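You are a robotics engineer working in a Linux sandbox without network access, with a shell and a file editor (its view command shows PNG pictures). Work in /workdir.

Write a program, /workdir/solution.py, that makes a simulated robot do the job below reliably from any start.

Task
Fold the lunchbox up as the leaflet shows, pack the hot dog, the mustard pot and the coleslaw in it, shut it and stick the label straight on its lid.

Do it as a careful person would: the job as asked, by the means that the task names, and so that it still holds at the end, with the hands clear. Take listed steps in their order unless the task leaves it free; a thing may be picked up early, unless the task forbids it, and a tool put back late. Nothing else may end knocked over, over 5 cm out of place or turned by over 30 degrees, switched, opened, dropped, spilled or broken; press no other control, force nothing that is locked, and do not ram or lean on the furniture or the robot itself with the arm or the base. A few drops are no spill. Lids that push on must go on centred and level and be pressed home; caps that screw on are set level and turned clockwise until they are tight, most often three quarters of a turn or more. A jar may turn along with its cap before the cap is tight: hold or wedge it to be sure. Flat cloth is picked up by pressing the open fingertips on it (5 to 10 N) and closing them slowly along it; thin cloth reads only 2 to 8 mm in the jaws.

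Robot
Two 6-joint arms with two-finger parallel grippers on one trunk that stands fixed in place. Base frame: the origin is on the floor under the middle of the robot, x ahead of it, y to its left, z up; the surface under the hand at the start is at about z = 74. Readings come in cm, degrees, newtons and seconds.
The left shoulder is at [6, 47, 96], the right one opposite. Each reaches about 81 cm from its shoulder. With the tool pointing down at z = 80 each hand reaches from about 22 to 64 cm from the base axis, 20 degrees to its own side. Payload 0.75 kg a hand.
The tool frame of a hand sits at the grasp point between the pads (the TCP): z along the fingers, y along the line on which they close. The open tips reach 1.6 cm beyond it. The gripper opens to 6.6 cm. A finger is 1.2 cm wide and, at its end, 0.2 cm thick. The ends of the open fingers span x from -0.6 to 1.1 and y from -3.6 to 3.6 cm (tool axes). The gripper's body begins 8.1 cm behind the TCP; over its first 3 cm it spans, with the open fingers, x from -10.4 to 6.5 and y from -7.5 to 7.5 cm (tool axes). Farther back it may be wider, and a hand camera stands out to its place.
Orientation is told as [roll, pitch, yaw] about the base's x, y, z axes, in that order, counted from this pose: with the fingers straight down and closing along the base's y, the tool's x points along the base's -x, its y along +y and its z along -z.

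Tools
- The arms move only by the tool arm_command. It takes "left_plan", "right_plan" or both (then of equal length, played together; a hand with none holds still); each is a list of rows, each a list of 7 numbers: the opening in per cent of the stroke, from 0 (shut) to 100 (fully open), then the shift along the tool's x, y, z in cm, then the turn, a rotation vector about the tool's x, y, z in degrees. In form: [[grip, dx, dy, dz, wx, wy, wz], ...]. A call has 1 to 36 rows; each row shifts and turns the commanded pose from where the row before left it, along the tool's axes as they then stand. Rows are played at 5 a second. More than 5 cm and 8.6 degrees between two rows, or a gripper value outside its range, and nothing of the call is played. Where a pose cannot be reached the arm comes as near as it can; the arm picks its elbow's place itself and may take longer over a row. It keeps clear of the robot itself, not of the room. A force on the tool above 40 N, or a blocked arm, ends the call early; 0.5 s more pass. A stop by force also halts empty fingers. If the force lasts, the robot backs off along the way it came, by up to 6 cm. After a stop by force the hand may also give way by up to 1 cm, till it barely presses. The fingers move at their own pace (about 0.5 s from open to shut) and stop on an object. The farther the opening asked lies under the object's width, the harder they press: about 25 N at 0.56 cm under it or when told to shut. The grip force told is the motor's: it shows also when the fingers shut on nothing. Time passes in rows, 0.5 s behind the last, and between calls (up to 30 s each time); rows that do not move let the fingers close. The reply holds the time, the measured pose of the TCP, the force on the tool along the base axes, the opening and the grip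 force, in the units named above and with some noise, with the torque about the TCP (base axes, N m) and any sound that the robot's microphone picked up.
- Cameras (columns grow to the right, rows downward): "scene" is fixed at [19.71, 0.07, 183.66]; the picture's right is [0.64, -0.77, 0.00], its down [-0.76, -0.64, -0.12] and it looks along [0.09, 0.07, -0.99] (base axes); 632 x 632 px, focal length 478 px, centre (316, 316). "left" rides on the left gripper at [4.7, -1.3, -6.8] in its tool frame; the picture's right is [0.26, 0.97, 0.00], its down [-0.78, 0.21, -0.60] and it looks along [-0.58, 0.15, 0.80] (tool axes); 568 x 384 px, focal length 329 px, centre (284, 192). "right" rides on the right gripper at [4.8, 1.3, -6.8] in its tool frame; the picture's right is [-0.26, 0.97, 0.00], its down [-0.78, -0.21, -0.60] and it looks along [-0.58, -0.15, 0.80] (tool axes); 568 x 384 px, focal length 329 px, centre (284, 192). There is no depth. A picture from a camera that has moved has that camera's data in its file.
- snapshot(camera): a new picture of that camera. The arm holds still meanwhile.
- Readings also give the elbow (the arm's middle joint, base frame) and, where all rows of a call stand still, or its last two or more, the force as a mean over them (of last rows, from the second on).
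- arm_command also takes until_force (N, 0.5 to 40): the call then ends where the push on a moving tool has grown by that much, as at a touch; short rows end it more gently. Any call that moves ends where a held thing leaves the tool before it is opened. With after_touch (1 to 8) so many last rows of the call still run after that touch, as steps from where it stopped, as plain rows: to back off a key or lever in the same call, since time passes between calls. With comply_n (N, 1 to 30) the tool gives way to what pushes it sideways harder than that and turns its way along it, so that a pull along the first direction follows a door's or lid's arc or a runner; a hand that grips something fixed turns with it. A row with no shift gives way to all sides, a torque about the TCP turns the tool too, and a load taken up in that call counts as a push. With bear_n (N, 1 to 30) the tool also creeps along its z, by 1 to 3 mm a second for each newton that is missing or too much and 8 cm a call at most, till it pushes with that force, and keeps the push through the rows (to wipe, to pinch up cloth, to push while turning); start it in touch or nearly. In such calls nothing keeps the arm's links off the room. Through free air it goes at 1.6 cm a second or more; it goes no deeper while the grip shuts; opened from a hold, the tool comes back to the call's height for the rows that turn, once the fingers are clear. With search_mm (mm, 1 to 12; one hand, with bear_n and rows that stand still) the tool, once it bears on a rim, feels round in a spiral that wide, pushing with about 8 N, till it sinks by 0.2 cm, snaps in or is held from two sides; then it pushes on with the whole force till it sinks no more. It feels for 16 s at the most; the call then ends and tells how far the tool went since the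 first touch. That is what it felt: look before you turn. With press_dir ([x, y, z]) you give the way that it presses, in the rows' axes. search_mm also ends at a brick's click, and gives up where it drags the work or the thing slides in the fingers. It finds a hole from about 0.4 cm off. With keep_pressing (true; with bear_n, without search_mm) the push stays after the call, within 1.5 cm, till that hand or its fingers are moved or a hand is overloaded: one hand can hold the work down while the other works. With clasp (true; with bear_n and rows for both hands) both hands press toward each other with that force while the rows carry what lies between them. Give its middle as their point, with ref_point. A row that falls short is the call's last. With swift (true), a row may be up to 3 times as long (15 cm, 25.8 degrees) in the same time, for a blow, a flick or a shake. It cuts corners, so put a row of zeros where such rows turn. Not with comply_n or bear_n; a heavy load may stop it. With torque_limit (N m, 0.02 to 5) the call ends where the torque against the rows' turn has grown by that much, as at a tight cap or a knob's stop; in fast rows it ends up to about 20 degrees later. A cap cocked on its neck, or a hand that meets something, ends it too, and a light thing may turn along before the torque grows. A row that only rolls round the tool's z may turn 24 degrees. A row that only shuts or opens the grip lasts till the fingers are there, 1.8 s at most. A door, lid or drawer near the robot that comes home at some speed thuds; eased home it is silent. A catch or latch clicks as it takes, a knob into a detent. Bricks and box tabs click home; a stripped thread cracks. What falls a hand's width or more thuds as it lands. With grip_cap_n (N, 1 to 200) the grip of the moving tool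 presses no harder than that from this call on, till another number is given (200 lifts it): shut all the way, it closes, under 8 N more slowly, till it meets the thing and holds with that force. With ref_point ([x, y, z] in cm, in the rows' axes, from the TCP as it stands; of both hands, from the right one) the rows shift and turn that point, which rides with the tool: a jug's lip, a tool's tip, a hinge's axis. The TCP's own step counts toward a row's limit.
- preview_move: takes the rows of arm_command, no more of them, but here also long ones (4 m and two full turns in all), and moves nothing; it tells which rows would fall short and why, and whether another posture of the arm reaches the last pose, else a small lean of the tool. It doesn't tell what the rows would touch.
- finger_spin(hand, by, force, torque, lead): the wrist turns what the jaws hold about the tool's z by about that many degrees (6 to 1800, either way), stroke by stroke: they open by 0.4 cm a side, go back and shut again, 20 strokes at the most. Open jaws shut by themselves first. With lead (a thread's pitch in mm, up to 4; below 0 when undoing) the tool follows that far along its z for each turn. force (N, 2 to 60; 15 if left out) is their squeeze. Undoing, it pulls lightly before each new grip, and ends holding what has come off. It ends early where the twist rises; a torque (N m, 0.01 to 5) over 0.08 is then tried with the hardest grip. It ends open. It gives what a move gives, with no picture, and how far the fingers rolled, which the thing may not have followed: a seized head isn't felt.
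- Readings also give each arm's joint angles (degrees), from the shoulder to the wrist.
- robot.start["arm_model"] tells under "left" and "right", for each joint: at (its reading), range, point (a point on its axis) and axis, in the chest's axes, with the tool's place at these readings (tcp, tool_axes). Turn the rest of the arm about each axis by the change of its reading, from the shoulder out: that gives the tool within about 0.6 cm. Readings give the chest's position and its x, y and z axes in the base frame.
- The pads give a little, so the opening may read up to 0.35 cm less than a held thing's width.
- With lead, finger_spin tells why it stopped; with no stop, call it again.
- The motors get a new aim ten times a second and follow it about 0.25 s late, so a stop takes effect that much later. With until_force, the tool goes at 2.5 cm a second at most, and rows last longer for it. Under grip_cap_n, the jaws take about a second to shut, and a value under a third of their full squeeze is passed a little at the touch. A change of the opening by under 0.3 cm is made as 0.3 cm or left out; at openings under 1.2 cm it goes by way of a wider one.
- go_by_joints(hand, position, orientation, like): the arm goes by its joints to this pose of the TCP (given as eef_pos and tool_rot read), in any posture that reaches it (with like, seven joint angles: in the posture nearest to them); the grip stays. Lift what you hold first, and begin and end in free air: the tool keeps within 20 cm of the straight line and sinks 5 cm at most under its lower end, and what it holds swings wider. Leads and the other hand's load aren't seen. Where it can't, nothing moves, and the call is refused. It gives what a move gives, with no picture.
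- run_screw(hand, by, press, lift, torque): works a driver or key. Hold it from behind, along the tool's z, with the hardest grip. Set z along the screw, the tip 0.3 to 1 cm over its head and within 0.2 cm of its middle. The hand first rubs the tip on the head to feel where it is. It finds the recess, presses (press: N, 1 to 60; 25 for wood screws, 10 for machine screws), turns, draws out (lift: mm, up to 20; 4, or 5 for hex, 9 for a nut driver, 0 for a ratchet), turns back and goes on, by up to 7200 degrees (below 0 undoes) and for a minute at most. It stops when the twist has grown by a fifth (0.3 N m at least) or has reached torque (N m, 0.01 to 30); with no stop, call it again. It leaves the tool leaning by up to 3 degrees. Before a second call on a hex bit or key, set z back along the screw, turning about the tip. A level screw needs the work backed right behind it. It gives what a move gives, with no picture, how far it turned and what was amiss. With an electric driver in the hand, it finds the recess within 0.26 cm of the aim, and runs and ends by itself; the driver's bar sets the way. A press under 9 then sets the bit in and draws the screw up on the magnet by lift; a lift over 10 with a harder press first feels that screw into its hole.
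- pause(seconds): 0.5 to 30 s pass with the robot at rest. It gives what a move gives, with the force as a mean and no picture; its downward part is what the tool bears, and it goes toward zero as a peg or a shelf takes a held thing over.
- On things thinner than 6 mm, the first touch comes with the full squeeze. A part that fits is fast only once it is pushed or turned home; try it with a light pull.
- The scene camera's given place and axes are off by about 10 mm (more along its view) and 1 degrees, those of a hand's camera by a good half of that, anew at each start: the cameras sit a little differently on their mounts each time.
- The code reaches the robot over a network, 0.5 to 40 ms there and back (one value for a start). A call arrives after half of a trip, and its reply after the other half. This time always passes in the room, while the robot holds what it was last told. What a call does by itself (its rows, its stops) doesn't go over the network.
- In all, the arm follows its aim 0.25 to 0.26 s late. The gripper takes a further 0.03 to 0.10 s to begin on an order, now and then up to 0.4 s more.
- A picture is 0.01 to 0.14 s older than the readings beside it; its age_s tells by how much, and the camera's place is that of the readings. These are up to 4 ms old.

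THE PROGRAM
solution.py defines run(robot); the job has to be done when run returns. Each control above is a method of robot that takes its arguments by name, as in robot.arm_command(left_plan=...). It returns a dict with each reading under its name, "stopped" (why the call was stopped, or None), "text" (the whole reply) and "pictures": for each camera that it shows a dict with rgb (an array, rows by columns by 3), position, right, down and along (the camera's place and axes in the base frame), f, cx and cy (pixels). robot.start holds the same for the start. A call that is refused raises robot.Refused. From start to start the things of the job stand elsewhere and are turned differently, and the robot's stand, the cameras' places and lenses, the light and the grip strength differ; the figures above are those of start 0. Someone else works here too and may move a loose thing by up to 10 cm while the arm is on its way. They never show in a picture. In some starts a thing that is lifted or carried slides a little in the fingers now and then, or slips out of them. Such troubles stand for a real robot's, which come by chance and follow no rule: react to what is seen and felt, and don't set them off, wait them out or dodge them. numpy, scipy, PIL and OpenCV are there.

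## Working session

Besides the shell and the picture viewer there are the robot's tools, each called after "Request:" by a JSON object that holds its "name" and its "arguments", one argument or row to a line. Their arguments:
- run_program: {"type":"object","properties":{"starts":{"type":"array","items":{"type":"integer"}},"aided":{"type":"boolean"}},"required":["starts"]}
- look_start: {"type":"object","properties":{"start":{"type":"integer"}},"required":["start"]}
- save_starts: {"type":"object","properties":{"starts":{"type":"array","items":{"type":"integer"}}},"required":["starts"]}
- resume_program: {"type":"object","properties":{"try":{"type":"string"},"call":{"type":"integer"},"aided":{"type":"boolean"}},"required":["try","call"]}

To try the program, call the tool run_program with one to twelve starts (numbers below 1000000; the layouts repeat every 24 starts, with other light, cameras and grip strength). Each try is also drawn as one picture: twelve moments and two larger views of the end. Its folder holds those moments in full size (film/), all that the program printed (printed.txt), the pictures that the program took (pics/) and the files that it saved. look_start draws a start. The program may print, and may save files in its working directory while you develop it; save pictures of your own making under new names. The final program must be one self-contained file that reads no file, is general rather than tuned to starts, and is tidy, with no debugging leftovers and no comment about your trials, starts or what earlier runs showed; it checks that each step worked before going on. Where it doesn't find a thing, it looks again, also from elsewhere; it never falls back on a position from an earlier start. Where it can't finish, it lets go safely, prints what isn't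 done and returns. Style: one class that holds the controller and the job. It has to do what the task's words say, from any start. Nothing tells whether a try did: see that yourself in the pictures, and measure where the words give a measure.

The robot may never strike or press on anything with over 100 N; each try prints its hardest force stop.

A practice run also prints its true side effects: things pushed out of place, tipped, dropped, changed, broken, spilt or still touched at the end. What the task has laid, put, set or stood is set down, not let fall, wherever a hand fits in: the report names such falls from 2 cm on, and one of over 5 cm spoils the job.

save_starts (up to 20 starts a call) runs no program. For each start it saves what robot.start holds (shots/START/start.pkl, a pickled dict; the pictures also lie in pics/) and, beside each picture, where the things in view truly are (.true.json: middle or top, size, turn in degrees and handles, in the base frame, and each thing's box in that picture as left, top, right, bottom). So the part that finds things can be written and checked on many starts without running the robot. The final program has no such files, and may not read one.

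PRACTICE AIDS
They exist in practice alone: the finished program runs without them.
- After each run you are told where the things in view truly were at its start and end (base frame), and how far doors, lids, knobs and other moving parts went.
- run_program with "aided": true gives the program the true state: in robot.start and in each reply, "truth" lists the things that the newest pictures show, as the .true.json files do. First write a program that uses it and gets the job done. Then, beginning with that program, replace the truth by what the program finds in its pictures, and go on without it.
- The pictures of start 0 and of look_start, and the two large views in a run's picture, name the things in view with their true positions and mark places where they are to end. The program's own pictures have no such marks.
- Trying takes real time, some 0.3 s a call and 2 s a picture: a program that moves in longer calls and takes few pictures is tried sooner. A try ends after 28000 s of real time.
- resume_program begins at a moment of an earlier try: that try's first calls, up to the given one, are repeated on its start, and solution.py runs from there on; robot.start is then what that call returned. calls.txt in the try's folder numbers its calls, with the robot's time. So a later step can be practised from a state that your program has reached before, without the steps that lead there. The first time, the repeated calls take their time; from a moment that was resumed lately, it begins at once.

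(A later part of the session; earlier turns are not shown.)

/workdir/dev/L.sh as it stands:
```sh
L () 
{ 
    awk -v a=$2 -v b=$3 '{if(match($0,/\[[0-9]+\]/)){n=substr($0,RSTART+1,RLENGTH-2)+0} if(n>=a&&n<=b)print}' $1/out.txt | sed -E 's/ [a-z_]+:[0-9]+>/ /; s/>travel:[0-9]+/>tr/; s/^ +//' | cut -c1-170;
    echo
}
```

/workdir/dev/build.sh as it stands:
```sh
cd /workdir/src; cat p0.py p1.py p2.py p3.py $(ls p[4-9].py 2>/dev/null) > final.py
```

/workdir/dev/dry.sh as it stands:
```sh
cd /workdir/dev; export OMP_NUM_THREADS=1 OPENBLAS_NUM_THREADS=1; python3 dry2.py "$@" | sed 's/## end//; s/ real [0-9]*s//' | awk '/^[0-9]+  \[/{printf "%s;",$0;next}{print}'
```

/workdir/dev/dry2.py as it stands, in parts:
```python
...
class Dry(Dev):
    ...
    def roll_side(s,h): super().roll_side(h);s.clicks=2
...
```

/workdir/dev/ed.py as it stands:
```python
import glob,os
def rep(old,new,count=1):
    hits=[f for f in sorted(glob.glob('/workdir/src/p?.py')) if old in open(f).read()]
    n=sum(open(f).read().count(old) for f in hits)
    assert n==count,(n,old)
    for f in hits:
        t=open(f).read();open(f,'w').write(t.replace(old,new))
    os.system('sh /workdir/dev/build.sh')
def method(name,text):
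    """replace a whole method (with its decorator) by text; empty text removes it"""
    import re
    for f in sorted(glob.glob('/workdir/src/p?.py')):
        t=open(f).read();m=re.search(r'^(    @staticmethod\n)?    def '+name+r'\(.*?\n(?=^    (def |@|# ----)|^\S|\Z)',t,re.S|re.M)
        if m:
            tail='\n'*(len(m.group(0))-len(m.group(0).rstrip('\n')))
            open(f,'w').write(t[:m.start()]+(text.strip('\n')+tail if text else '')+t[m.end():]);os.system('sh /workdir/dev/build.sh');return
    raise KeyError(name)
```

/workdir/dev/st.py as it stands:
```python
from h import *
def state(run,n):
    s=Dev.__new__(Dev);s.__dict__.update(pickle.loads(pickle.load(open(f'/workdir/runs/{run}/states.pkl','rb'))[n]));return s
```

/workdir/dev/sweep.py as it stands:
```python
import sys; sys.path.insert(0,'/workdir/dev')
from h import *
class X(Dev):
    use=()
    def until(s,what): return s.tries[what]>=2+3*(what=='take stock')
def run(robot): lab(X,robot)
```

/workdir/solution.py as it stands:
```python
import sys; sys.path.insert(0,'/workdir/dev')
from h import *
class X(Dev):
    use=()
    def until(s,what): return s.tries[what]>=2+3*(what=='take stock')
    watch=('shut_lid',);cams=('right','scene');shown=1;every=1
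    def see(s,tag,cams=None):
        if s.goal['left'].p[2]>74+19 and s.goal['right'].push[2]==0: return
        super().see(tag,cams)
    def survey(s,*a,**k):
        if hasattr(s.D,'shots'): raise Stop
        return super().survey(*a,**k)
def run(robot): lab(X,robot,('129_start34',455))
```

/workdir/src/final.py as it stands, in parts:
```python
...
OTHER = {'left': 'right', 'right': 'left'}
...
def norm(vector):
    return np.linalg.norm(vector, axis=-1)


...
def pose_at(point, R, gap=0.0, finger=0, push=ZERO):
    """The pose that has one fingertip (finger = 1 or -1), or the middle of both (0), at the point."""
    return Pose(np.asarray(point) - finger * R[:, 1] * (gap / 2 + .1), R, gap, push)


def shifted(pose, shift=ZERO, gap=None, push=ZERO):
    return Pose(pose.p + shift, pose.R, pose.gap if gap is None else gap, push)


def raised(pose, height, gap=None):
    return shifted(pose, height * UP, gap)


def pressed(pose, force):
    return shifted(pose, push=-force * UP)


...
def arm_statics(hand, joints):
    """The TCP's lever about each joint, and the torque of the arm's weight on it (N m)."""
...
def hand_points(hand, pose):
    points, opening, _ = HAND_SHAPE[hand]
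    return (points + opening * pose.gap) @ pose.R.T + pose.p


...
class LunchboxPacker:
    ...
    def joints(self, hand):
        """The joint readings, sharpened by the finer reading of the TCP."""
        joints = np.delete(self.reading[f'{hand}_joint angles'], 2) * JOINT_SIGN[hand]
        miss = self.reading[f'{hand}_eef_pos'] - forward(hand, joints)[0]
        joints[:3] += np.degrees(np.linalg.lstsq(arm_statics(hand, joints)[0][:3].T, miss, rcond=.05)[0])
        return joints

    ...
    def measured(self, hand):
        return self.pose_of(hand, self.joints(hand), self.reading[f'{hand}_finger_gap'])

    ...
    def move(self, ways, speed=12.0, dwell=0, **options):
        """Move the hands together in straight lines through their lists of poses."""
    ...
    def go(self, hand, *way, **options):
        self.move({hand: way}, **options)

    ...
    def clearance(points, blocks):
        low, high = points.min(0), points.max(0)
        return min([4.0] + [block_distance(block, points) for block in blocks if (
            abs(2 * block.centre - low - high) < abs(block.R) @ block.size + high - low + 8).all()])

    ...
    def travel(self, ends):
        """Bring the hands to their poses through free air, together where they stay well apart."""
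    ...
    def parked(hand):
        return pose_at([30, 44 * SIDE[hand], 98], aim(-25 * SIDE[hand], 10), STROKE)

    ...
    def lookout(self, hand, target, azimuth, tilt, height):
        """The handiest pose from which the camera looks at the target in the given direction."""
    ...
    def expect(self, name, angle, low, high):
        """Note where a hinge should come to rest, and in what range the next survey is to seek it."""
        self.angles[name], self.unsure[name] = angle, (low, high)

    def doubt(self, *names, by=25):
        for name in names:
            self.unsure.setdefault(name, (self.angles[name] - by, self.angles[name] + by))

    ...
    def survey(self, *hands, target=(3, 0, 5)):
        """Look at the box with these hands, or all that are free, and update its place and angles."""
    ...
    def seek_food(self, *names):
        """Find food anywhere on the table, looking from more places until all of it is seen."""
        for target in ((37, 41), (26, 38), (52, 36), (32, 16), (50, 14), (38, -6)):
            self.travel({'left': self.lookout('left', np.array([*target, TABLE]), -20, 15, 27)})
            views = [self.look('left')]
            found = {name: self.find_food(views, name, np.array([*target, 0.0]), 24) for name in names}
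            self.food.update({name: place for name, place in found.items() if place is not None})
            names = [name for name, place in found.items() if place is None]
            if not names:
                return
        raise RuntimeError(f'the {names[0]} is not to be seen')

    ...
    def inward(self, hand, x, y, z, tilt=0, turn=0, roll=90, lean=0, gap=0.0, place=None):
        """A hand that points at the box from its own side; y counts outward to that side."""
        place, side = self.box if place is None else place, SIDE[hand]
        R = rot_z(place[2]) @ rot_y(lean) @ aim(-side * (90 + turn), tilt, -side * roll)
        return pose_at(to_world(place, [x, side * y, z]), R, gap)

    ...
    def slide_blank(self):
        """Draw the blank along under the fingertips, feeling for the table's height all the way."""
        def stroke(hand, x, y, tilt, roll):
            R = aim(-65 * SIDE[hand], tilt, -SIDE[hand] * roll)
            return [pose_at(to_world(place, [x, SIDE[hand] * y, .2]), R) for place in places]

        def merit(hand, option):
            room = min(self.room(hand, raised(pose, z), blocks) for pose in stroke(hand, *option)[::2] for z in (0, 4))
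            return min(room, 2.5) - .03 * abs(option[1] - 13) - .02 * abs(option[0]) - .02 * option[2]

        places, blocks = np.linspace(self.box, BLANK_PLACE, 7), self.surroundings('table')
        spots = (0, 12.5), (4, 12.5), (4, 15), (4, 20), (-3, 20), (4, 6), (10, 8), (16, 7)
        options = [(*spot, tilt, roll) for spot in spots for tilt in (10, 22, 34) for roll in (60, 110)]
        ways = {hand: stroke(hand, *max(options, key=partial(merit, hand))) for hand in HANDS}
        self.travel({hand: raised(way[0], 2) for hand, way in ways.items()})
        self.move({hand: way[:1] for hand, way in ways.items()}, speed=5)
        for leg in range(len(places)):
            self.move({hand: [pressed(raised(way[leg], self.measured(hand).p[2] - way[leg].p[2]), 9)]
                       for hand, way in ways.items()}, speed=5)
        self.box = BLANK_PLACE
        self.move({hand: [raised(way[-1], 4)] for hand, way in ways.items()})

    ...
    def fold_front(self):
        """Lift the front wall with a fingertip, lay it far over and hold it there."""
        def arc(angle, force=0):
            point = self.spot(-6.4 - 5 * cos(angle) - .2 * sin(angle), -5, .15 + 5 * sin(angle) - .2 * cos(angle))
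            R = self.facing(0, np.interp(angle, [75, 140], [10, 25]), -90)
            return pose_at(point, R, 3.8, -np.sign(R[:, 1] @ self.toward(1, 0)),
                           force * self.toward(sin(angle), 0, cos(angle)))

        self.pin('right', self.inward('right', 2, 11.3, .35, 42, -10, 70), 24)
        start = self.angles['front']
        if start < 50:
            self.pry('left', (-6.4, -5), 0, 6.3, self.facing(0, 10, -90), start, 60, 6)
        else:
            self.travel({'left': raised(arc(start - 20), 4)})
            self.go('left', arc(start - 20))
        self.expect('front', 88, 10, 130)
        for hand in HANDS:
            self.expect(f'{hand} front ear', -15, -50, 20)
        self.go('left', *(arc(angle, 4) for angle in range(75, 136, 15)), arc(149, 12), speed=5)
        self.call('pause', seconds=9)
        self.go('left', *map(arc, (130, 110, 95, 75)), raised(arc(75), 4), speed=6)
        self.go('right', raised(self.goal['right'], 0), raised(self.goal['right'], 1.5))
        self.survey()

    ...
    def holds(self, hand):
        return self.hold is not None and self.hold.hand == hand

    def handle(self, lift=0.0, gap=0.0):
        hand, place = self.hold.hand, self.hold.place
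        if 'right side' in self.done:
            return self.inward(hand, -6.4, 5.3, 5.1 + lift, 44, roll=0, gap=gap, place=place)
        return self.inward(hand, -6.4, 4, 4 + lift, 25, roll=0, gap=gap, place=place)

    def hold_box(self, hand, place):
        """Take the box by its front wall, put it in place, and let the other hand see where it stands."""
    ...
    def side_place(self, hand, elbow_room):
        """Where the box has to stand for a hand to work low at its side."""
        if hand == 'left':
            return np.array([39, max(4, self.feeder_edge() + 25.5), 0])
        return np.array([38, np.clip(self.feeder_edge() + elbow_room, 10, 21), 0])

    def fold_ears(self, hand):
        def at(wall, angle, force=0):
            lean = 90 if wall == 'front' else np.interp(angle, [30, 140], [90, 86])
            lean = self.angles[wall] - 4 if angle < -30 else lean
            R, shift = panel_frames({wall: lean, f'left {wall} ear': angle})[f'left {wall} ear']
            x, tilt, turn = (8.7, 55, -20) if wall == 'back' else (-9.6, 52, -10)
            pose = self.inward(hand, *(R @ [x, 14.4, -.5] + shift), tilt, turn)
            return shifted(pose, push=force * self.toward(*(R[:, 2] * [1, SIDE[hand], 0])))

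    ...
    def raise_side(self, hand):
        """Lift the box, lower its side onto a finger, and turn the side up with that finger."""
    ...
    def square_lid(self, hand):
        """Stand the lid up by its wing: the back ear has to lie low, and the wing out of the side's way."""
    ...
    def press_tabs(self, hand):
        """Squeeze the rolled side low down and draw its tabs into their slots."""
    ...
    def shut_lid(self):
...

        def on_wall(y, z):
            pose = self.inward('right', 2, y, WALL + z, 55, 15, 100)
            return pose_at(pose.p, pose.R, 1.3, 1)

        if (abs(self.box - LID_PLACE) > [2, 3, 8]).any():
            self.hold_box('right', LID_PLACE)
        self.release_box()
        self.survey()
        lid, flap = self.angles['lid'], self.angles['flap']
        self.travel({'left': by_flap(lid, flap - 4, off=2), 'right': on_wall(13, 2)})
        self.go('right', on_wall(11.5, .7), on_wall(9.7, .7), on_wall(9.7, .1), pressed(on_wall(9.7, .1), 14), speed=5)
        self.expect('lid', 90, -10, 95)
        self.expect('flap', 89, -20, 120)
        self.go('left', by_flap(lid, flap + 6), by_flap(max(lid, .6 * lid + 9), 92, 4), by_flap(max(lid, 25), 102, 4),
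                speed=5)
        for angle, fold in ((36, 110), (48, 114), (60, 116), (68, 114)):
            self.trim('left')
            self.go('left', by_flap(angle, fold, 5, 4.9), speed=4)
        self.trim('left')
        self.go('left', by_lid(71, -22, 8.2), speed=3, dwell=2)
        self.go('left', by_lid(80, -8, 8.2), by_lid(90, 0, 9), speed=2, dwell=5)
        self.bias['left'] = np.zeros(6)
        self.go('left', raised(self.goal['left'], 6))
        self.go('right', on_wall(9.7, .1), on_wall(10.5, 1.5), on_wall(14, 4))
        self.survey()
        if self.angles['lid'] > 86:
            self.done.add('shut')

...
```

Request:
{"name": "resume_program", "arguments": {
  "try": "129_start34",
  "call": 455,
  "aided": true
}}

```text
start 34: the program ran to its end; ended at 868 s after 58 calls; force stops 0; side effects: none; picture: runs/132_start34/film.png
truly, at the start (base frame, cm): lunchbox middle [29.7, 15.2, 74.1], turned -62.0 degrees; hot dog middle [42.6, 34.9, 76.1], turned 15.0 degrees; lunchbox inside top [30.1, 15.4, 74.3], turned -62.0 degrees; mustard pot middle [54.4, 46.0, 75.3], turned 158.0 degrees; coleslaw middle [35.1, 45.7, 75.7], turned 1.0 degrees; label middle [42.4, -34.1, 81.5], turned -84.0 degrees; lunchbox right front ear middle [27.4, -0.6, 74.2], turned to -0.0 degrees (shut 90.0, open 0.0); lunchbox right outer wall middle [36.0, 3.2, 74.2], turned to -0.0 degrees (shut 90.0, open 0.0); lunchbox right wall top middle [37.6, 0.2, 74.2], turned to -0.0 degrees (shut 90.0, open 0.0); lunchbox front wall middle [21.3, 10.7, 74.1], turned to 0.0 degrees (shut 90.0, open 0.0); lunchbox right inner wall middle [39.2, -2.9, 74.2], turned to -0.0 degrees (shut 90.0, open 0.0); lunchbox right back ear middle [44.1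, 8.2, 74.1], turned to 0.0 degrees (shut 90.0, open 0.0); lunchbox back wall middle [38.2, 19.6, 74.1], turned to -0.0 degrees (shut 90.0, open 0.0); lunchbox left back ear middle [32.1, 31.0, 74.2], turned to 0.0 degrees (shut 90.0, open 0.0); lunchbox left lid wing middle [41.2, 34.3, 74.1], turned to -0.0 degrees (shut 90.0, open 0.0); lunchbox left inner wall middle [20.2, 33.3, 74.2], turned to -0.0 degrees (shut 90.0, open 0.0)
truly, at the end (base frame, cm): lunchbox middle [38.9, 6.0, 74.1], turned -91.0 degrees; hot dog middle [42.3, 6.1, 76.1], turned 88.0 degrees; lunchbox inside top [39.3, 6.0, 74.3], turned -91.0 degrees; mustard pot middle [36.8, 2.1, 75.6], turned 157.0 degrees; coleslaw middle [36.8, 9.6, 76.0], turned 151.0 degrees; label middle [42.4, -34.1, 81.5], turned -84.0 degrees; lunchbox right wall top middle [38.7, -4.1, 80.5], turned to 89.8 degrees (shut 90.0, open 0.0); lunchbox right outer wall middle [38.7, -4.4, 77.3], turned to 89.6 degrees (shut 90.0, open 0.0); lunchbox right lid wing middle [38.6, -3.2, 78.0], turned to 91.3 degrees (shut 90.0, open 0.0); lunchbox lid middle [38.9, 6.0, 80.3], turned to 90.1 degrees (shut 90.0, open 0.0); lunchbox right inner wall middle [38.7, -3.7, 77.4], turned to 89.5 degrees (shut 90.0, open 0.0); lunchbox tuck flap middle [32.7, 6.1, 77.4], turned to 89.5 degrees (shut 90.0, open 0.0); lunchbox front wall middle [32.4, 6.1, 77.3], turned to 89.1 degrees (shut 90.0, open 0.0); lunchbox left wall top middle [39.0, 16.0, 80.5], turned to 82.2 degrees (shut 90.0, open 0.0); lunchbox left lid wing middle [39.0, 15.0, 78.0], turned to 93.1 degrees (shut 90.0, open 0.0); lunchbox back wall middle [45.2, 5.9, 77.3], turned to 91.2 degrees (shut 90.0, open 0.0)
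truly, parts that move: lunchbox right front ear turns from 90 (shut) to 0 (open) degrees: -0 at the start, -0 to -0 on the way, -0 at the end; lunchbox right outer wall turns from 90 (shut) to 0 (open) degrees: -0 at the start, -0 to 90.4 on the way, 89.6 at the end; lunchbox right wall top turns from 90 (shut) to 0 (open) degrees: -0 at the start, -0 to 89.8 on the way, 89.8 at the end; lunchbox front wall turns from 90 (shut) to 0 (open) degrees: 0 at the start, 0 to 90.5 on the way, 89.1 at the end; lunchbox right inner wall turns from 90 (shut) to 0 (open) degrees: -0 at the start, -0 to 97.6 on the way, 89.5 at the end; lunchbox right back ear turns from 90 (shut) to 0 (open) degrees: 0 at the start, 0 to 0 on the way, 0 at the end; lunchbox back wall turns from 90 (shut) to 0 (open) degrees: -0 at the start, -0 to 91.2 on the way, 91.2 at the end; lunchbox left back ear turns from 90 (shut) to 0 (open) degrees: 0 at the start, 0 to 0 on the way, 0 at the end
```

```bash
cd /workdir/runs; tail -n 32 132_start34/out.txt
```

```text
  [468] 847.4 shut_lid:1696 R(2.0 -10.1 6.1) e(1 1 2) F(-9 -7 7) g1.38
  [469] 848.6 shut_lid:1696 R(2.1 -10.0 5.8) e(1 2 -1) F(-7 -7 18) g1.56
% 1696.3 -0.2 -0.1 -0.1 Lid=1 rO=90 rT=86 rI=93
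  [472] 849.9 shut_lid:1699 L(5.4 -1.6 21.3) e(4 -1 -0) F(14 -13 4) g6.37
% 1699.0 -0.2 -0.1 -0.1 T=62
  [475] 851.4 shut_lid:1699 L(3.3 -1.6 18.3) e(2 -1 0) F(8 -9 2) g6.39
% 1699.1 -0.2 -0.0 -0.1 Lid=12 T=94
  [478] 852.9 shut_lid:1699 L(0.8 -1.5 15.1) e(-2 0 -6) F(1 -2 8) g6.42
% 1699.2 -0.2 -0.0 -0.1 Lid=24 T=110
  [481] 854.4 shut_lid:1703 L(-0.4 -1.5 13.9) e(4 -0 5) F(9 -9 4) g4.83
% 1703.0 -0.2 -0.0 -0.1 Lid=29 T=115
  [484] 855.7 shut_lid:1703 L(-1.9 -1.5 11.7) e(-1 -0 2) F(5 -8 4) g4.83
% 1703.0 -0.2 -0.0 -0.3 Lid=46
  [487] 857.0 shut_lid:1703 L(-2.7 -1.5 9.5) e(-2 0 -1) F(5 -11 2) g4.85
% 1703.0 -0.2 -0.0 -0.4 Lid=60 T=119
  [490] 858.1 shut_lid:1703 L(-3.3 -1.4 7.8) e(-2 1 -6) F(1 -3 7) g4.88
% 1703.0 -0.2 -0.0 -0.4 Lid=72 T=116
  [493] 859.8 shut_lid:1705 L(-3.9 -1.5 8.6) e(6 0 5) F(2 -3 -2) g6.60
% 1705.0 -0.2 -0.0 -0.1 Lid=65 T=102 rT=89 rI=90
  [496] 861.0 shut_lid:1706 L(-4.7 -1.5 7.7) e(3 0 1) F(-4 8 4) g6.60
% 1706.0 -0.2 -0.0 -0.1 Lid=78 T=99
  [499] 863.5 shut_lid:1706 L(-5.5 -1.2 6.6) e(5 3 -1) F(-4 6 3) g6.60
% 1706.1 -0.3 -0.0 0.1 Lid=90 T=89
  [502] 864.8 shut_lid:1708 L(-5.6 -1.5 12.7) e(3 0 0) F(0 -0 -5) g6.60
% 1708.0 -0.3 -0.0 0.1 
  [505] 866.1 shut_lid:1709 R(2.1 -9.9 5.8) e(1 2 -1) F(1 0 4) g1.59
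% 1709.0 -0.3 0.0 0.1 
  [508] 867.0 shut_lid:1709 R(1.9 -11.0 7.1) e(-1 -0 -2) F(9 7 -7) g1.33
% 1709.1 -0.4 -0.4 -0.9 
  [511] 868.1 shut_lid:1709 R(1.9 -14.5 9.6) e(-1 -1 -3) F(9 6 -6) g1.33
% 1709.2 -0.4 -0.4 -0.9 
## end [513] 868s real 57s
```

View /workdir/v/see.png

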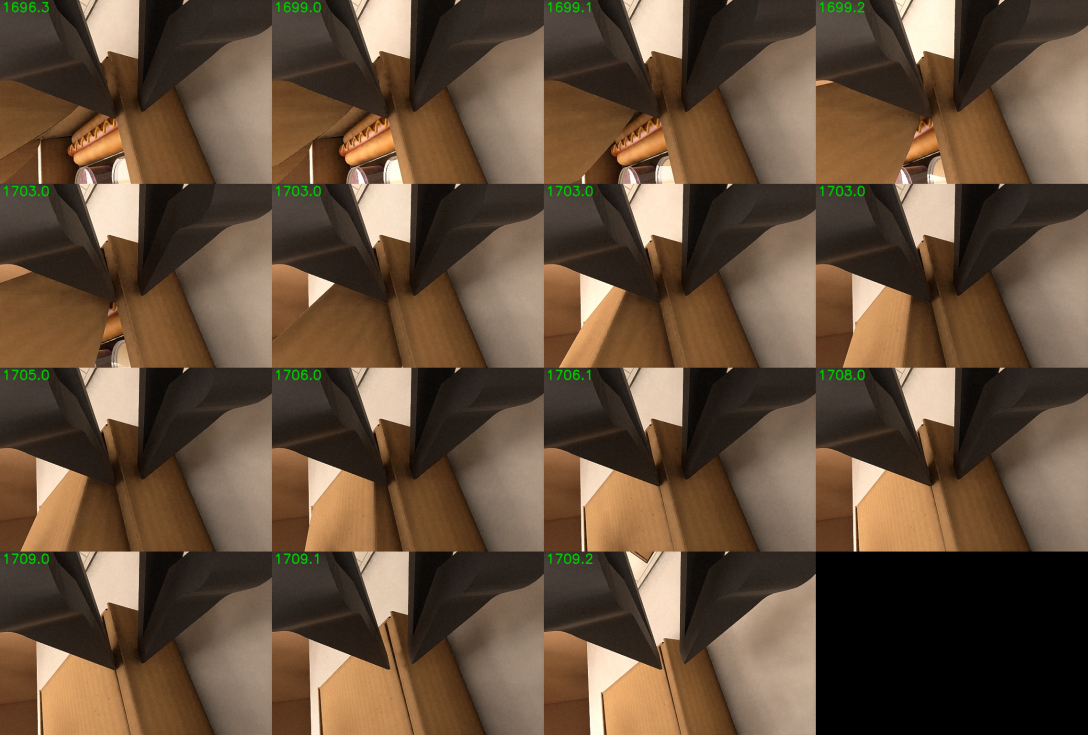

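```bash
cd /workdir/dev; python3 - <<'EOF'
from ed import *
rep("return pose_at(pose.p, pose.R, 1.3, 1)","return pose_at(pose.p, pose.R, 1, 1)")
rep('''        def on_wall(y, z):
            pose = self.inward('right', 2, y, WALL + z, 55, 15, 100)''','''        def on_wall(out, up):
            pose = self.inward('right', 2, 9.85 + out, WALL + .1 + up, 55, 15, 100)''')
rep("'right': on_wall(13, 2)","'right': on_wall(3, 2)")
rep("on_wall(11.5, .7), on_wall(9.7, .7), on_wall(9.7, .1), pressed(on_wall(9.7, .1), 14)","on_wall(1.6, .6), on_wall(0, .6), on_wall(0, 0), pressed(on_wall(0, 0), 14)")
rep("on_wall(9.7, .1), on_wall(10.5, 1.5), on_wall(14, 4)","on_wall(0, 0), on_wall(.3, 1.5), on_wall(4, 4)")
rep('''            self.travel({'left': self.lookout('left', np.array([*target, TABLE]), -20, 15, 27)})
''','''            if target[1] < 30 and not self.holds('right'):
                self.travel({'right': self.parked('right')})
            self.travel({'left': self.lookout('left', np.array([*target, TABLE]), -20, 15, 27)})
''')
EOF
cd ../runs; python3 - <<'EOF'
import re,glob,numpy as np,collections
R=collections.defaultdict(list)
for f in sorted(glob.glob('12[29]_*/out.txt')):
    for l in open(f):
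        m=re.match(r'  \[(\d+)\] [\d.]+ (\S*) ',l)
        if not m: continue
        st=[x.split(':')[0] for x in m.group(2).split('>')]
        for h,p,e,F in re.findall(r'([LR])\(([^)]*)\) e\(([^)]*)\) F\(([^)]*)\)',l):
            R[(st[-1],h)].append((np.linalg.norm([float(x) for x in F.split()]),np.linalg.norm([float(x) for x in e.split()]),f[9:-8]+':'+m.group(1)))
for k,v in R.items():
    a=sorted(v,reverse=True)[:4];b=sorted(v,key=lambda x:-x[1])[:3]
    if a[0][0]>27 or b[0][1]>14: print(k,'F',' '.join(f'{x[0]:.0f}@{x[2]}' for x in a),'| e',' '.join(f'{x[1]:.0f}@{x[2]}' for x in b))
EOF
```

```text
('travel', 'L') F 25@20:427 24@32:516 24@14:427 24@45:470 | e 129@26:397 9@45:315 8@45:412
('carry', 'L') F 22@26:68 19@32:64 19@17:53 17@30:64 | e 71@4:42 18@26:65 18@26:68
('slide_blank', 'L') F 32@47:75 31@14:69 31@34:67 29@34:117 | e 17@47:76 8@32:78 7@32:77
('slide_blank', 'R') F 29@29:74 28@29:73 27@14:64 27@14:66 | e 14@47:76 14@26:80 12@26:79
('pin', 'R') F 33@32:189 32@30:136 31@47:155 31@1:157 | e 6@4:99 5@47:155 4@31:194
('lift_wing', 'R') F 27@32:168 26@47:123 24@4:114 21@34:157 | e 6@4:114 5@29:101 5@32:168
('set_back_crease', 'R') F 30@29:111 29@4:124 29@47:133 28@32:178 | e 13@26:167 11@13:211 10@17:135
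('fold_front', 'L') F 39@29:137 36@47:159 35@30:140 35@20:129 | e 6@47:159 5@45:179 4@22:148
('fold_ears', 'L') F 24@20:144 24@1:176 23@11:203 22@30:155 | e 18@32:245 14@34:234 14@30:181
('fold_ears', 'R') F 27@1:180 23@30:179 22@47:199 22@13:277 | e 41@1:180 19@31:227 18@45:195
('raise_side', 'R') F 28@13:296 27@17:219 26@45:235 26@1:252 | e 6@11:246 5@26:248 5@34:250
('raise_side', 'L') F 29@30:239 29@4:245 27@34:292 26@1:291 | e 8@45:234 6@11:285 5@32:261
('fold_side', 'R') F 27@45:241 27@1:255 26@20:191 25@29:201 | e 6@11:249 6@26:254 5@34:256
('roll_side', 'L') F 28@34:308 28@20:240 28@31:329 27@45:293 | e 18@14:200 12@13:309 11@17:232
('press_tabs', 'L') F 27@47:237 23@32:285 22@13:315 22@20:205 | e 8@4:225 7@17:236 7@31:287
('fold_side', 'L') F 29@4:248 28@34:298 26@30:245 25@20:230 | e 6@11:288 5@22:247 4@20:230
('roll_side', 'R') F 21@1:309 17@14:244 16@31:331 16@17:279 | e 18@32:326 16@17:276 11@17:279
('shut_lid', 'L') F 36@34:469 18@34:467 16@13:509 16@20:397 | e 38@34:469 12@29:412 10@29:414
('show_label', 'R') F 22@47:456 22@29:432 21@1:486 21@31:511 | e 21@34:510 4@30:435 4@1:486
('lay_label', 'R') F 27@47:460 27@29:436 26@29:442 25@47:466 | e 6@30:440 5@4:441 5@13:536
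```

```bash
cd /workdir/runs; . ../dev/L.sh; L 129_start29 132 140 | cut -c1-130; L 129_start14 63 71 | cut -c1-130;  grep -h 'fold_front:' 12[29]*/out.txt | grep -E 'fold_front:[0-9]+ L' | awk 'NR%2==1{print $4,$5,$6,$7,$8,$9,$10,$11,$12}' | tr '\n' ';'; cd ../dev; python3 - <<'EOF'
from st import *
s=state('129_start47',76);print(s.joints('left'),s.goal['left'].p,s.measured('left').p)
print(s.clearance(hand_points('left',s.measured('left')),[FURNITURE['stand']]),s.food)
L=arm_statics('left',s.joints('left'))[0]
print(np.linalg.inv(L.T@np.diag(np.radians(JOINT_GIVE))@L/100).round(1))
EOF
```

```text
[132] 227.4 pin:1062>tr R(2.1 -11.2 1.9) e(1 1 1) F(-6 -7 6) g0.00
[133] 229.2 pin:1063 R(2.2 -11.2 0.5) e(2 1 1) F(-3 -2 24) g0.00
[134] 233.3 pry:1225>tr L(-9.7 -5.0 4.8) e(1 0 0) F(-6 11 3) g6.36
[135] 234.4 pry:1226 L(-9.8 -5.0 1.1) e(-1 0 -1) F(1 -3 4) g6.36
[136] 237.2 pry:1230 L(-7.8 -5.0 3.9) e(-4 -0 -4) F(-11 14 1) g3.84
[137] 240.2 fold_front:1352 L(-0.7 -5.0 3.8) e(-3 0 1) F(-21 23 23) g3.89
[139] 252.8 fold_front:1354 L(-5.8 -4.9 9.3) e(1 1 0) F(-1 2 -6) g3.77
[140] 254.8 fold_front:1355 R(2.0 -11.6 1.8) e(0 -3 -1) F(6 5 -9) g0.00


L(-0.5 -4.7 3.9) e(-1 3 1) F(-16 16 20);L(-0.6 -5.0 3.9) e(-2 -0 2) F(-14 14 22);L(-0.6 -5.0 3.9) e(-2 -0 2) F(-14 13 20);L(-0.6 -4.9 3.9) e(-2 1 2) F(-16 15 22);L(-0.7 -5.0 3.9) e(-3 -0 1) F(-18 19 21);L(-0.7 -4.9 3.9) e(-3 1 1) F(-18 17 25);L(-0.7 -4.9 4.0) e(-3 1 3) F(-17 16 22);L(-0.4 -4.9 3.9) e(-0 1 1) F(-13 15 16);L(-0.5 -4.8 3.9) e(-1 2 1) F(-17 18 21);L(-0.7 -5.0 3.8) e(-3 0 1) F(-21 23 23);L(-0.6 -4.9 4.1) e(-2 1 3) F(-20 19 22);L(-0.5 -5.1 4.0) e(-1 -1 3) F(-14 14 17);L(-0.6 -5.0 3.8) e(-2 -0 1) F(-13 14 17);L(-0.7 -4.9 4.1) e(-3 1 3) F(-18 16 23);L(-0.4 -4.8 4.0) e(0 2 3) F(-16 13 18);L(-0.9 -5.2 4.0) e(-5 -2 3) F(-20 17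 24);[-39.99  18.85 134.13 -16.3   19.1  -25.6 ] [28.68 24.63 74.46] [28.68 24.63 74.46]
3.685109800727394 {'hot dog': array([30., 46.,  0.]), 'coleslaw': array([44., 46.,  0.]), 'mustard pot': array([52., 46.,  0.])}
[[ 13.6  -0.1 -11.2]
 [ -0.1  20.1  13.5]
 [-11.2  13.5  36.7]]awk: fatal: cannot open file `129_start14/out.txt' for reading: No such file or directory
```

```bash
cd /workdir/dev; python3 - <<'EOF'
from ed import *
rep("arc(149, 12), speed=5","arc(149, 9), speed=5")
rep('''        for leg in range(len(places)):
            self.move({hand: [pressed(raised(way[leg], self.measured(hand).p[2] - way[leg].p[2]), 9)]
                       for hand, way in ways.items()}, speed=5)
''','''        for leg in range(len(places)):
            self.move({hand: [dragging(hand, way[leg])] for hand, way in ways.items()}, speed=5)
''')
rep('''        places, blocks = np.linspace(self.box, BLANK_PLACE, 7)''','''        def dragging(hand, pose):
            step = (pose.p - self.goal[hand].p) * [1, 1, 0]
            return shifted(pose, (self.measured(hand).p - pose.p) * UP, push=4 * step / (norm(step) + .05) - 9 * UP)

        places, blocks = np.linspace(self.box, BLANK_PLACE, 7)''')
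EOF
cd ../runs; for d in 129_*; do echo -n "$d "; grep -E 'fold_ears:142[67] ' $d/out.txt | sed -E 's/.*([LR])\(.*\) e\((.*)\) F.*/\1(\2)/' | tr '\n' ' '; grep -oE '[lr][BF]E=[0-9]+(\([-+0-9]+\))?' $d/out.txt | grep -v '=90' | tr '\n' ' '; echo; done; grep -h -A1 'raise_side.*survey' 129_*/out.txt | grep fit | sed -E 's/true\([^)]*\)//' | cut -c3- | tr '\n' ';'
```

```text
129_start26 R(3 -4 2) R(-1 0 2) R(-1 -1 0) R(1 -0 1) L(-0 1 1) L(-1 -1 -2) L(-1 -1 -1) L(-0 1 0) rFE=82 rBE=82 lFE=81 
129_start29 R(0 -3 -0) R(0 0 -2) R(-1 0 -1) R(1 0 -1) L(2 1 -1) L(1 1 -2) L(1 2 0) L(1 1 0) rFE=85 lFE=80 lBE=84 
129_start30 R(10 -10 1) R(0 0 -2) R(-1 -1 -2) R(3 -1 -2) L(9 11 1) L(-0 1 -1) L(1 3 1) L(1 1 2) rFE=79 rBE=84 lFE=83 
129_start31 R(14 -12 2) R(0 0 -0) R(1 -1 0) R(2 1 1) L(9 8 3) L(0 -1 1) L(-0 -1 3) L(-0 1 -0) rFE=82 rBE=85 lFE=84 lBE=82 
129_start32 R(12 -10 6) R(-1 1 -0) R(2 1 1) R(3 -1 0) L(9 15 5) L(-3 -1 -1) L(-1 -1 -1) L(-0 2 1) rFE=80 rBE=84 lFE=88(-6) 
129_start34 R(11 -10 2) R(-1 1 -1) R(-1 -0 -1) R(2 1 -1) L(11 9 2) L(2 -0 -1) L(1 -0 -1) L(1 3 -1) rFE=82 lFE=82 
129_start45 R(14 -11 4) R(0 0 -1) R(1 0 1) R(3 1 0) L(5 3 1) L(3 1 -1) L(3 3 -1) L(3 3 2) rFE=81 lFE=79 
129_start47 R(2 -1 1) R(1 3 0) R(1 1 1) R(3 2 -1) L(1 -0 0) L(-1 -2 -2) L(-0 -1 -2) L(-1 -0 -1) rFE=84 rBE=83 lFE=84 lBE=83 
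fit[253] q0.39  err(-0.1 -0.3 -0.2) B=81 lFE~85(-7);fit[298] q0.43  err(-0.0 -0.0 0.0) lO~90(-8);fit[200] q0.41  err(0.0 0.1 -0.4) B=78;fit[242] q0.46  err(0.0 -0.0 -0.3) ;fit[202] q0.36  err(0.1 -0.1 0.2) B=82;fit[244] q0.44  err(0.2 0.1 -0.1) rFE~85(-9);fit[272] q0.40  err(-0.0 -0.1 -0.4) B=80;fit[318] q0.45  err(-0.0 0.1 0.1) ;fit[267] q0.43  err(-0.0 -0.1 -0.0) B=81;fit[313] q0.42  err(0.1 -0.0 0.1) rFE~85(-7);fit[255] q0.38  err(0.2 0.1 0.3) B=81;fit[297] q0.40  err(0.1 -0.1 -0.9) lO~90(-8);fit[240] q0.42  err(0.3 0.2 0.6) B=80 lFE~86(-8);fit[282] q0.45  err(-0.1 0.1 -0.3) rFE~85(-7);fit[222] q0.42  err(0.1 0.1 -0.2) B=79 lO=42;fit[264] q0.32  err(-0.3 0.3 0.6) ;
```

```bash
cd /workdir/dev; python3 - <<'EOF'
from ed import *
rep("x, tilt, turn = (8.7, 55, -20) if wall == 'back' else (-9.6, 52, -10)","x, tilt, turn = (8.7, 55, np.interp(angle, [-50, 40], [0, -20])) if wall == 'back' else (-9.6, 52, -10)")
method('fold_side','''
    def note_locked(self, hand):
        for part, angle in (('outer', 90), ('top', 82), ('inner', 97), ('front ear', 90), ('back ear', 90)):
            self.expect(f'{hand} {part}', angle, angle, angle)
        self.angles.update(front=90, back=89)

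    def fold_side(self, hand):
        """Only a side whose tabs hold stays upright by itself."""
        outer = f'{hand} outer'
        self.doubt(f'{hand} wing', outer, by=50)
        self.hold_box(OTHER[hand], self.side_place(hand, 41))
        if self.angles[outer] < 75:
            if self.angles[outer] < 25:
                self.raise_side(hand)
            self.go(OTHER[hand], pressed(self.handle(), 20))
            self.square_lid(hand)
            self.clicks = 0
            try:
                self.roll_side(hand)
                self.press_tabs(hand)
            finally:
                if self.clicks:
                    self.note_locked(hand)
                    self.unsure[outer] = (40, 90)
            self.survey()
        if self.angles[outer] > 70:
            self.note_locked(hand)
            self.done.add(f'{hand} side')
''')
EOF
sed -n 1,200p dry2.py | head -70; time sh dry.sh 0 2 6 7 | cut -c1-900
```

```text
"""kinematic dry run: python3 dry2.py START..."""
from h import *
from util import start,truth,boxpose
class Fake:
    class Refused(Exception): pass
    def __init__(s,n): s.start=start(n);s.T=truth(n);s.job=None;s.t=0
    def rep(s):
        j=s.job;r=dict(s.start);r['text']='';r['clock']=round(s.t,1)
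        for h in HANDS:
            a=j.wanted[h];r[h+'_eef_pos']=forward(h,a)[0];r[h+'_joint angles']=np.insert(a*JOINT_SIGN[h],2,0);r[h+'_finger_gap']=max(j.goal[h].gap,j.width if h=='left' and (j.carried or 'settle_hot_dog' in [f.name for f in traceback.extract_stack()]) else .25)
        return r
    def arm_command(s,**kw):
        for h in HANDS:
            for row in kw.get(h+'_plan',[]): assert np.linalg.norm(row[1:4])<=5 and np.linalg.norm(row[4:])<=8.6,(h,row)
        s.t+=.5+.2*len(kw.get('left_plan') or kw['right_plan']);return s.rep()
    def go_by_joints(s,**kw): s.t+=2;return s.rep()
    def pause(s,seconds): s.t+=seconds;return s.rep()
PARTS=['f','f','rail','motor','d405','neck','cam']
class Dry(Dev):
    width=0
    def look(s,name): return SimpleNamespace(name=name,T={},n=0)
    def spot_blank(s,*a): return boxpose(s.robot.T),900
    def trace_blank(s,v,*a): return v.name!='scene'
    def fit_arms(s,v): pass
    def calibrate(s): LunchboxPacker.calibrate(s)
    def fit_box(s,views,hinges,*a,**k):
        if list(hinges)==['left wing']: s.angles['left wing']=25
        return .5
    def find_food(s,views,name,*a,**k): return s.food.get(name,trueplace(s.robot.T,name))
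    def find_label(s,*a,**k): return a[1] if len(a)>4 else trueplace(s.robot.T,'label')
    def pick(s,name,*a): s.width=FOOD[name][1]-.4;return super().pick(name,*a)
    def look_inside(s,name): s.survey('left');return np.array([0,.6,0])
    def roll_side(s,h): super().roll_side(h);s.clicks=2
    def play(s,tracks,**kw):
        n=max(map(len,tracks.values()));T=s.robot.T
        B={**FURNITURE,**{k:food_block(k,s.food.get(k,trueplace(T,k))) for k in FOOD if k not in s.done}};L=trueplace(T,'label')
        B['feeder']=block_at((*to_world(L,[2.66,0,0])[:2],L[2]),(11.8,12,LABEL_HEIGHT));B['label']=block_at(L,(11.4,7.6,.1),LABEL_HEIGHT)
        st=[f.name for f in traceback.extract_stack() if f.filename.endswith('final.py') and f.name not in('work','attempt','move','play','go')];where='>'.join(st[-3:])+':%d'%[f.lineno for f in traceback.extract_stack() if f.name==st[-1]][-1];card=s.card_blocks()
        def note(k,d,lim):
            if d<lim: s.worst[(where,*k)]=min(round(d,1),s.worst.get((where,*k),9))
        for i in list(range(0,n,2))+[n-1]:
            P={h:tracks[h][min(i,len(tracks[h])-1)] if h in tracks else s.goal[h] for h in HANDS};H={h:hand_points(h,P[h]) for h in HANDS}
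            for h in tracks:
                j=s.solve(h,P[h]);note((h[0],'elbow'),j[2],30);note((h[0],'roll'),172-max(abs(j[3]),abs(j[5])),8)
                cut=HAND_SHAPE[h][2][1];pts=arm_chain(h,j)[2];arm=np.linspace(pts[2],pts[3],12)
                for b,K in B.items():
                    if not(b in FOOD and (s.carried or norm(K.centre[:2]-P[h].p[:2])<2.5)) and b!='table' and 'label' not in where and 'push_hot' not in where: note((h[0],'f',b),block_distance(K,H[h][:cut]),.8)
                    note((h[0],'body',b),block_distance(K,H[h][cut:]),1);note((h[0],'arm',b),block_distance(K,arm)-3.5,1)
                if st[-1]=='travel': note((h[0],'card'),s.clearance(H[h],card),.5) if 2<i<n-2 else 0
            note(('L-R',),cKDTree(H['left']).query(H['right'],distance_upper_bound=3)[0].min(),1.5)
        super().play(tracks,**kw)
def one(n):
    os.makedirs(f'/tmp/dry/{n}',exist_ok=True);os.chdir(f'/tmp/dry/{n}');f=Fake(n)
    def fn(s): f.job=s;s.worst={};s.work()
    s=lab(Dry,f,None,fn);o=open('out.txt').read().split('\n')
    return n,list(dict.fromkeys(l for l in o if l.startswith(('While','Not','## CRASH','## end')))),s.worst
if __name__=='__main__':
    from multiprocessing import Pool
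    N=[int(a) for a in sys.argv[1:]] or range(24);W={}
    for n,l,w in Pool(2).imap(one,N):
        print(n,' | '.join(x[:150] for x in l),flush=True)
        for k,v in w.items(): W.setdefault(k,[]).append((v,n))
    for k,v in W.items(): print('/'.join(k),f'x{len(v)}',' '.join(f'{n}:{d}' for d,n in sorted(v)[:5]))
0  [338] 826s;2  [338] 819s;6  [338] 819s;7  [328] 806s;fold_back>set_back_crease:1332/l/body/table x4 0:-0.0 2:-0.0 6:-0.0 7:-0.0
fold_back>set_back_crease:1335/l/body/table x4 0:0.9 2:0.9 6:0.9 7:0.9
fold_front:1366/l/roll x4 0:7.1 2:7.2 6:7.2 7:7.2
fold_front:1366/L-R x4 0:1.2 2:1.2 6:1.2 7:1.2
fold_front:1368/L-R x4 0:1.4 2:1.4 6:1.4 7:1.4
fold_ears>hold_box>release_box:1412/L-R x2 0:1.2 2:1.2
real	0m25.256s
user	0m45.691s
sys	0m0.362s
```

```bash
cd /workdir/dev; cp sweep.py ../solution.py
```

```text
(no output)
```

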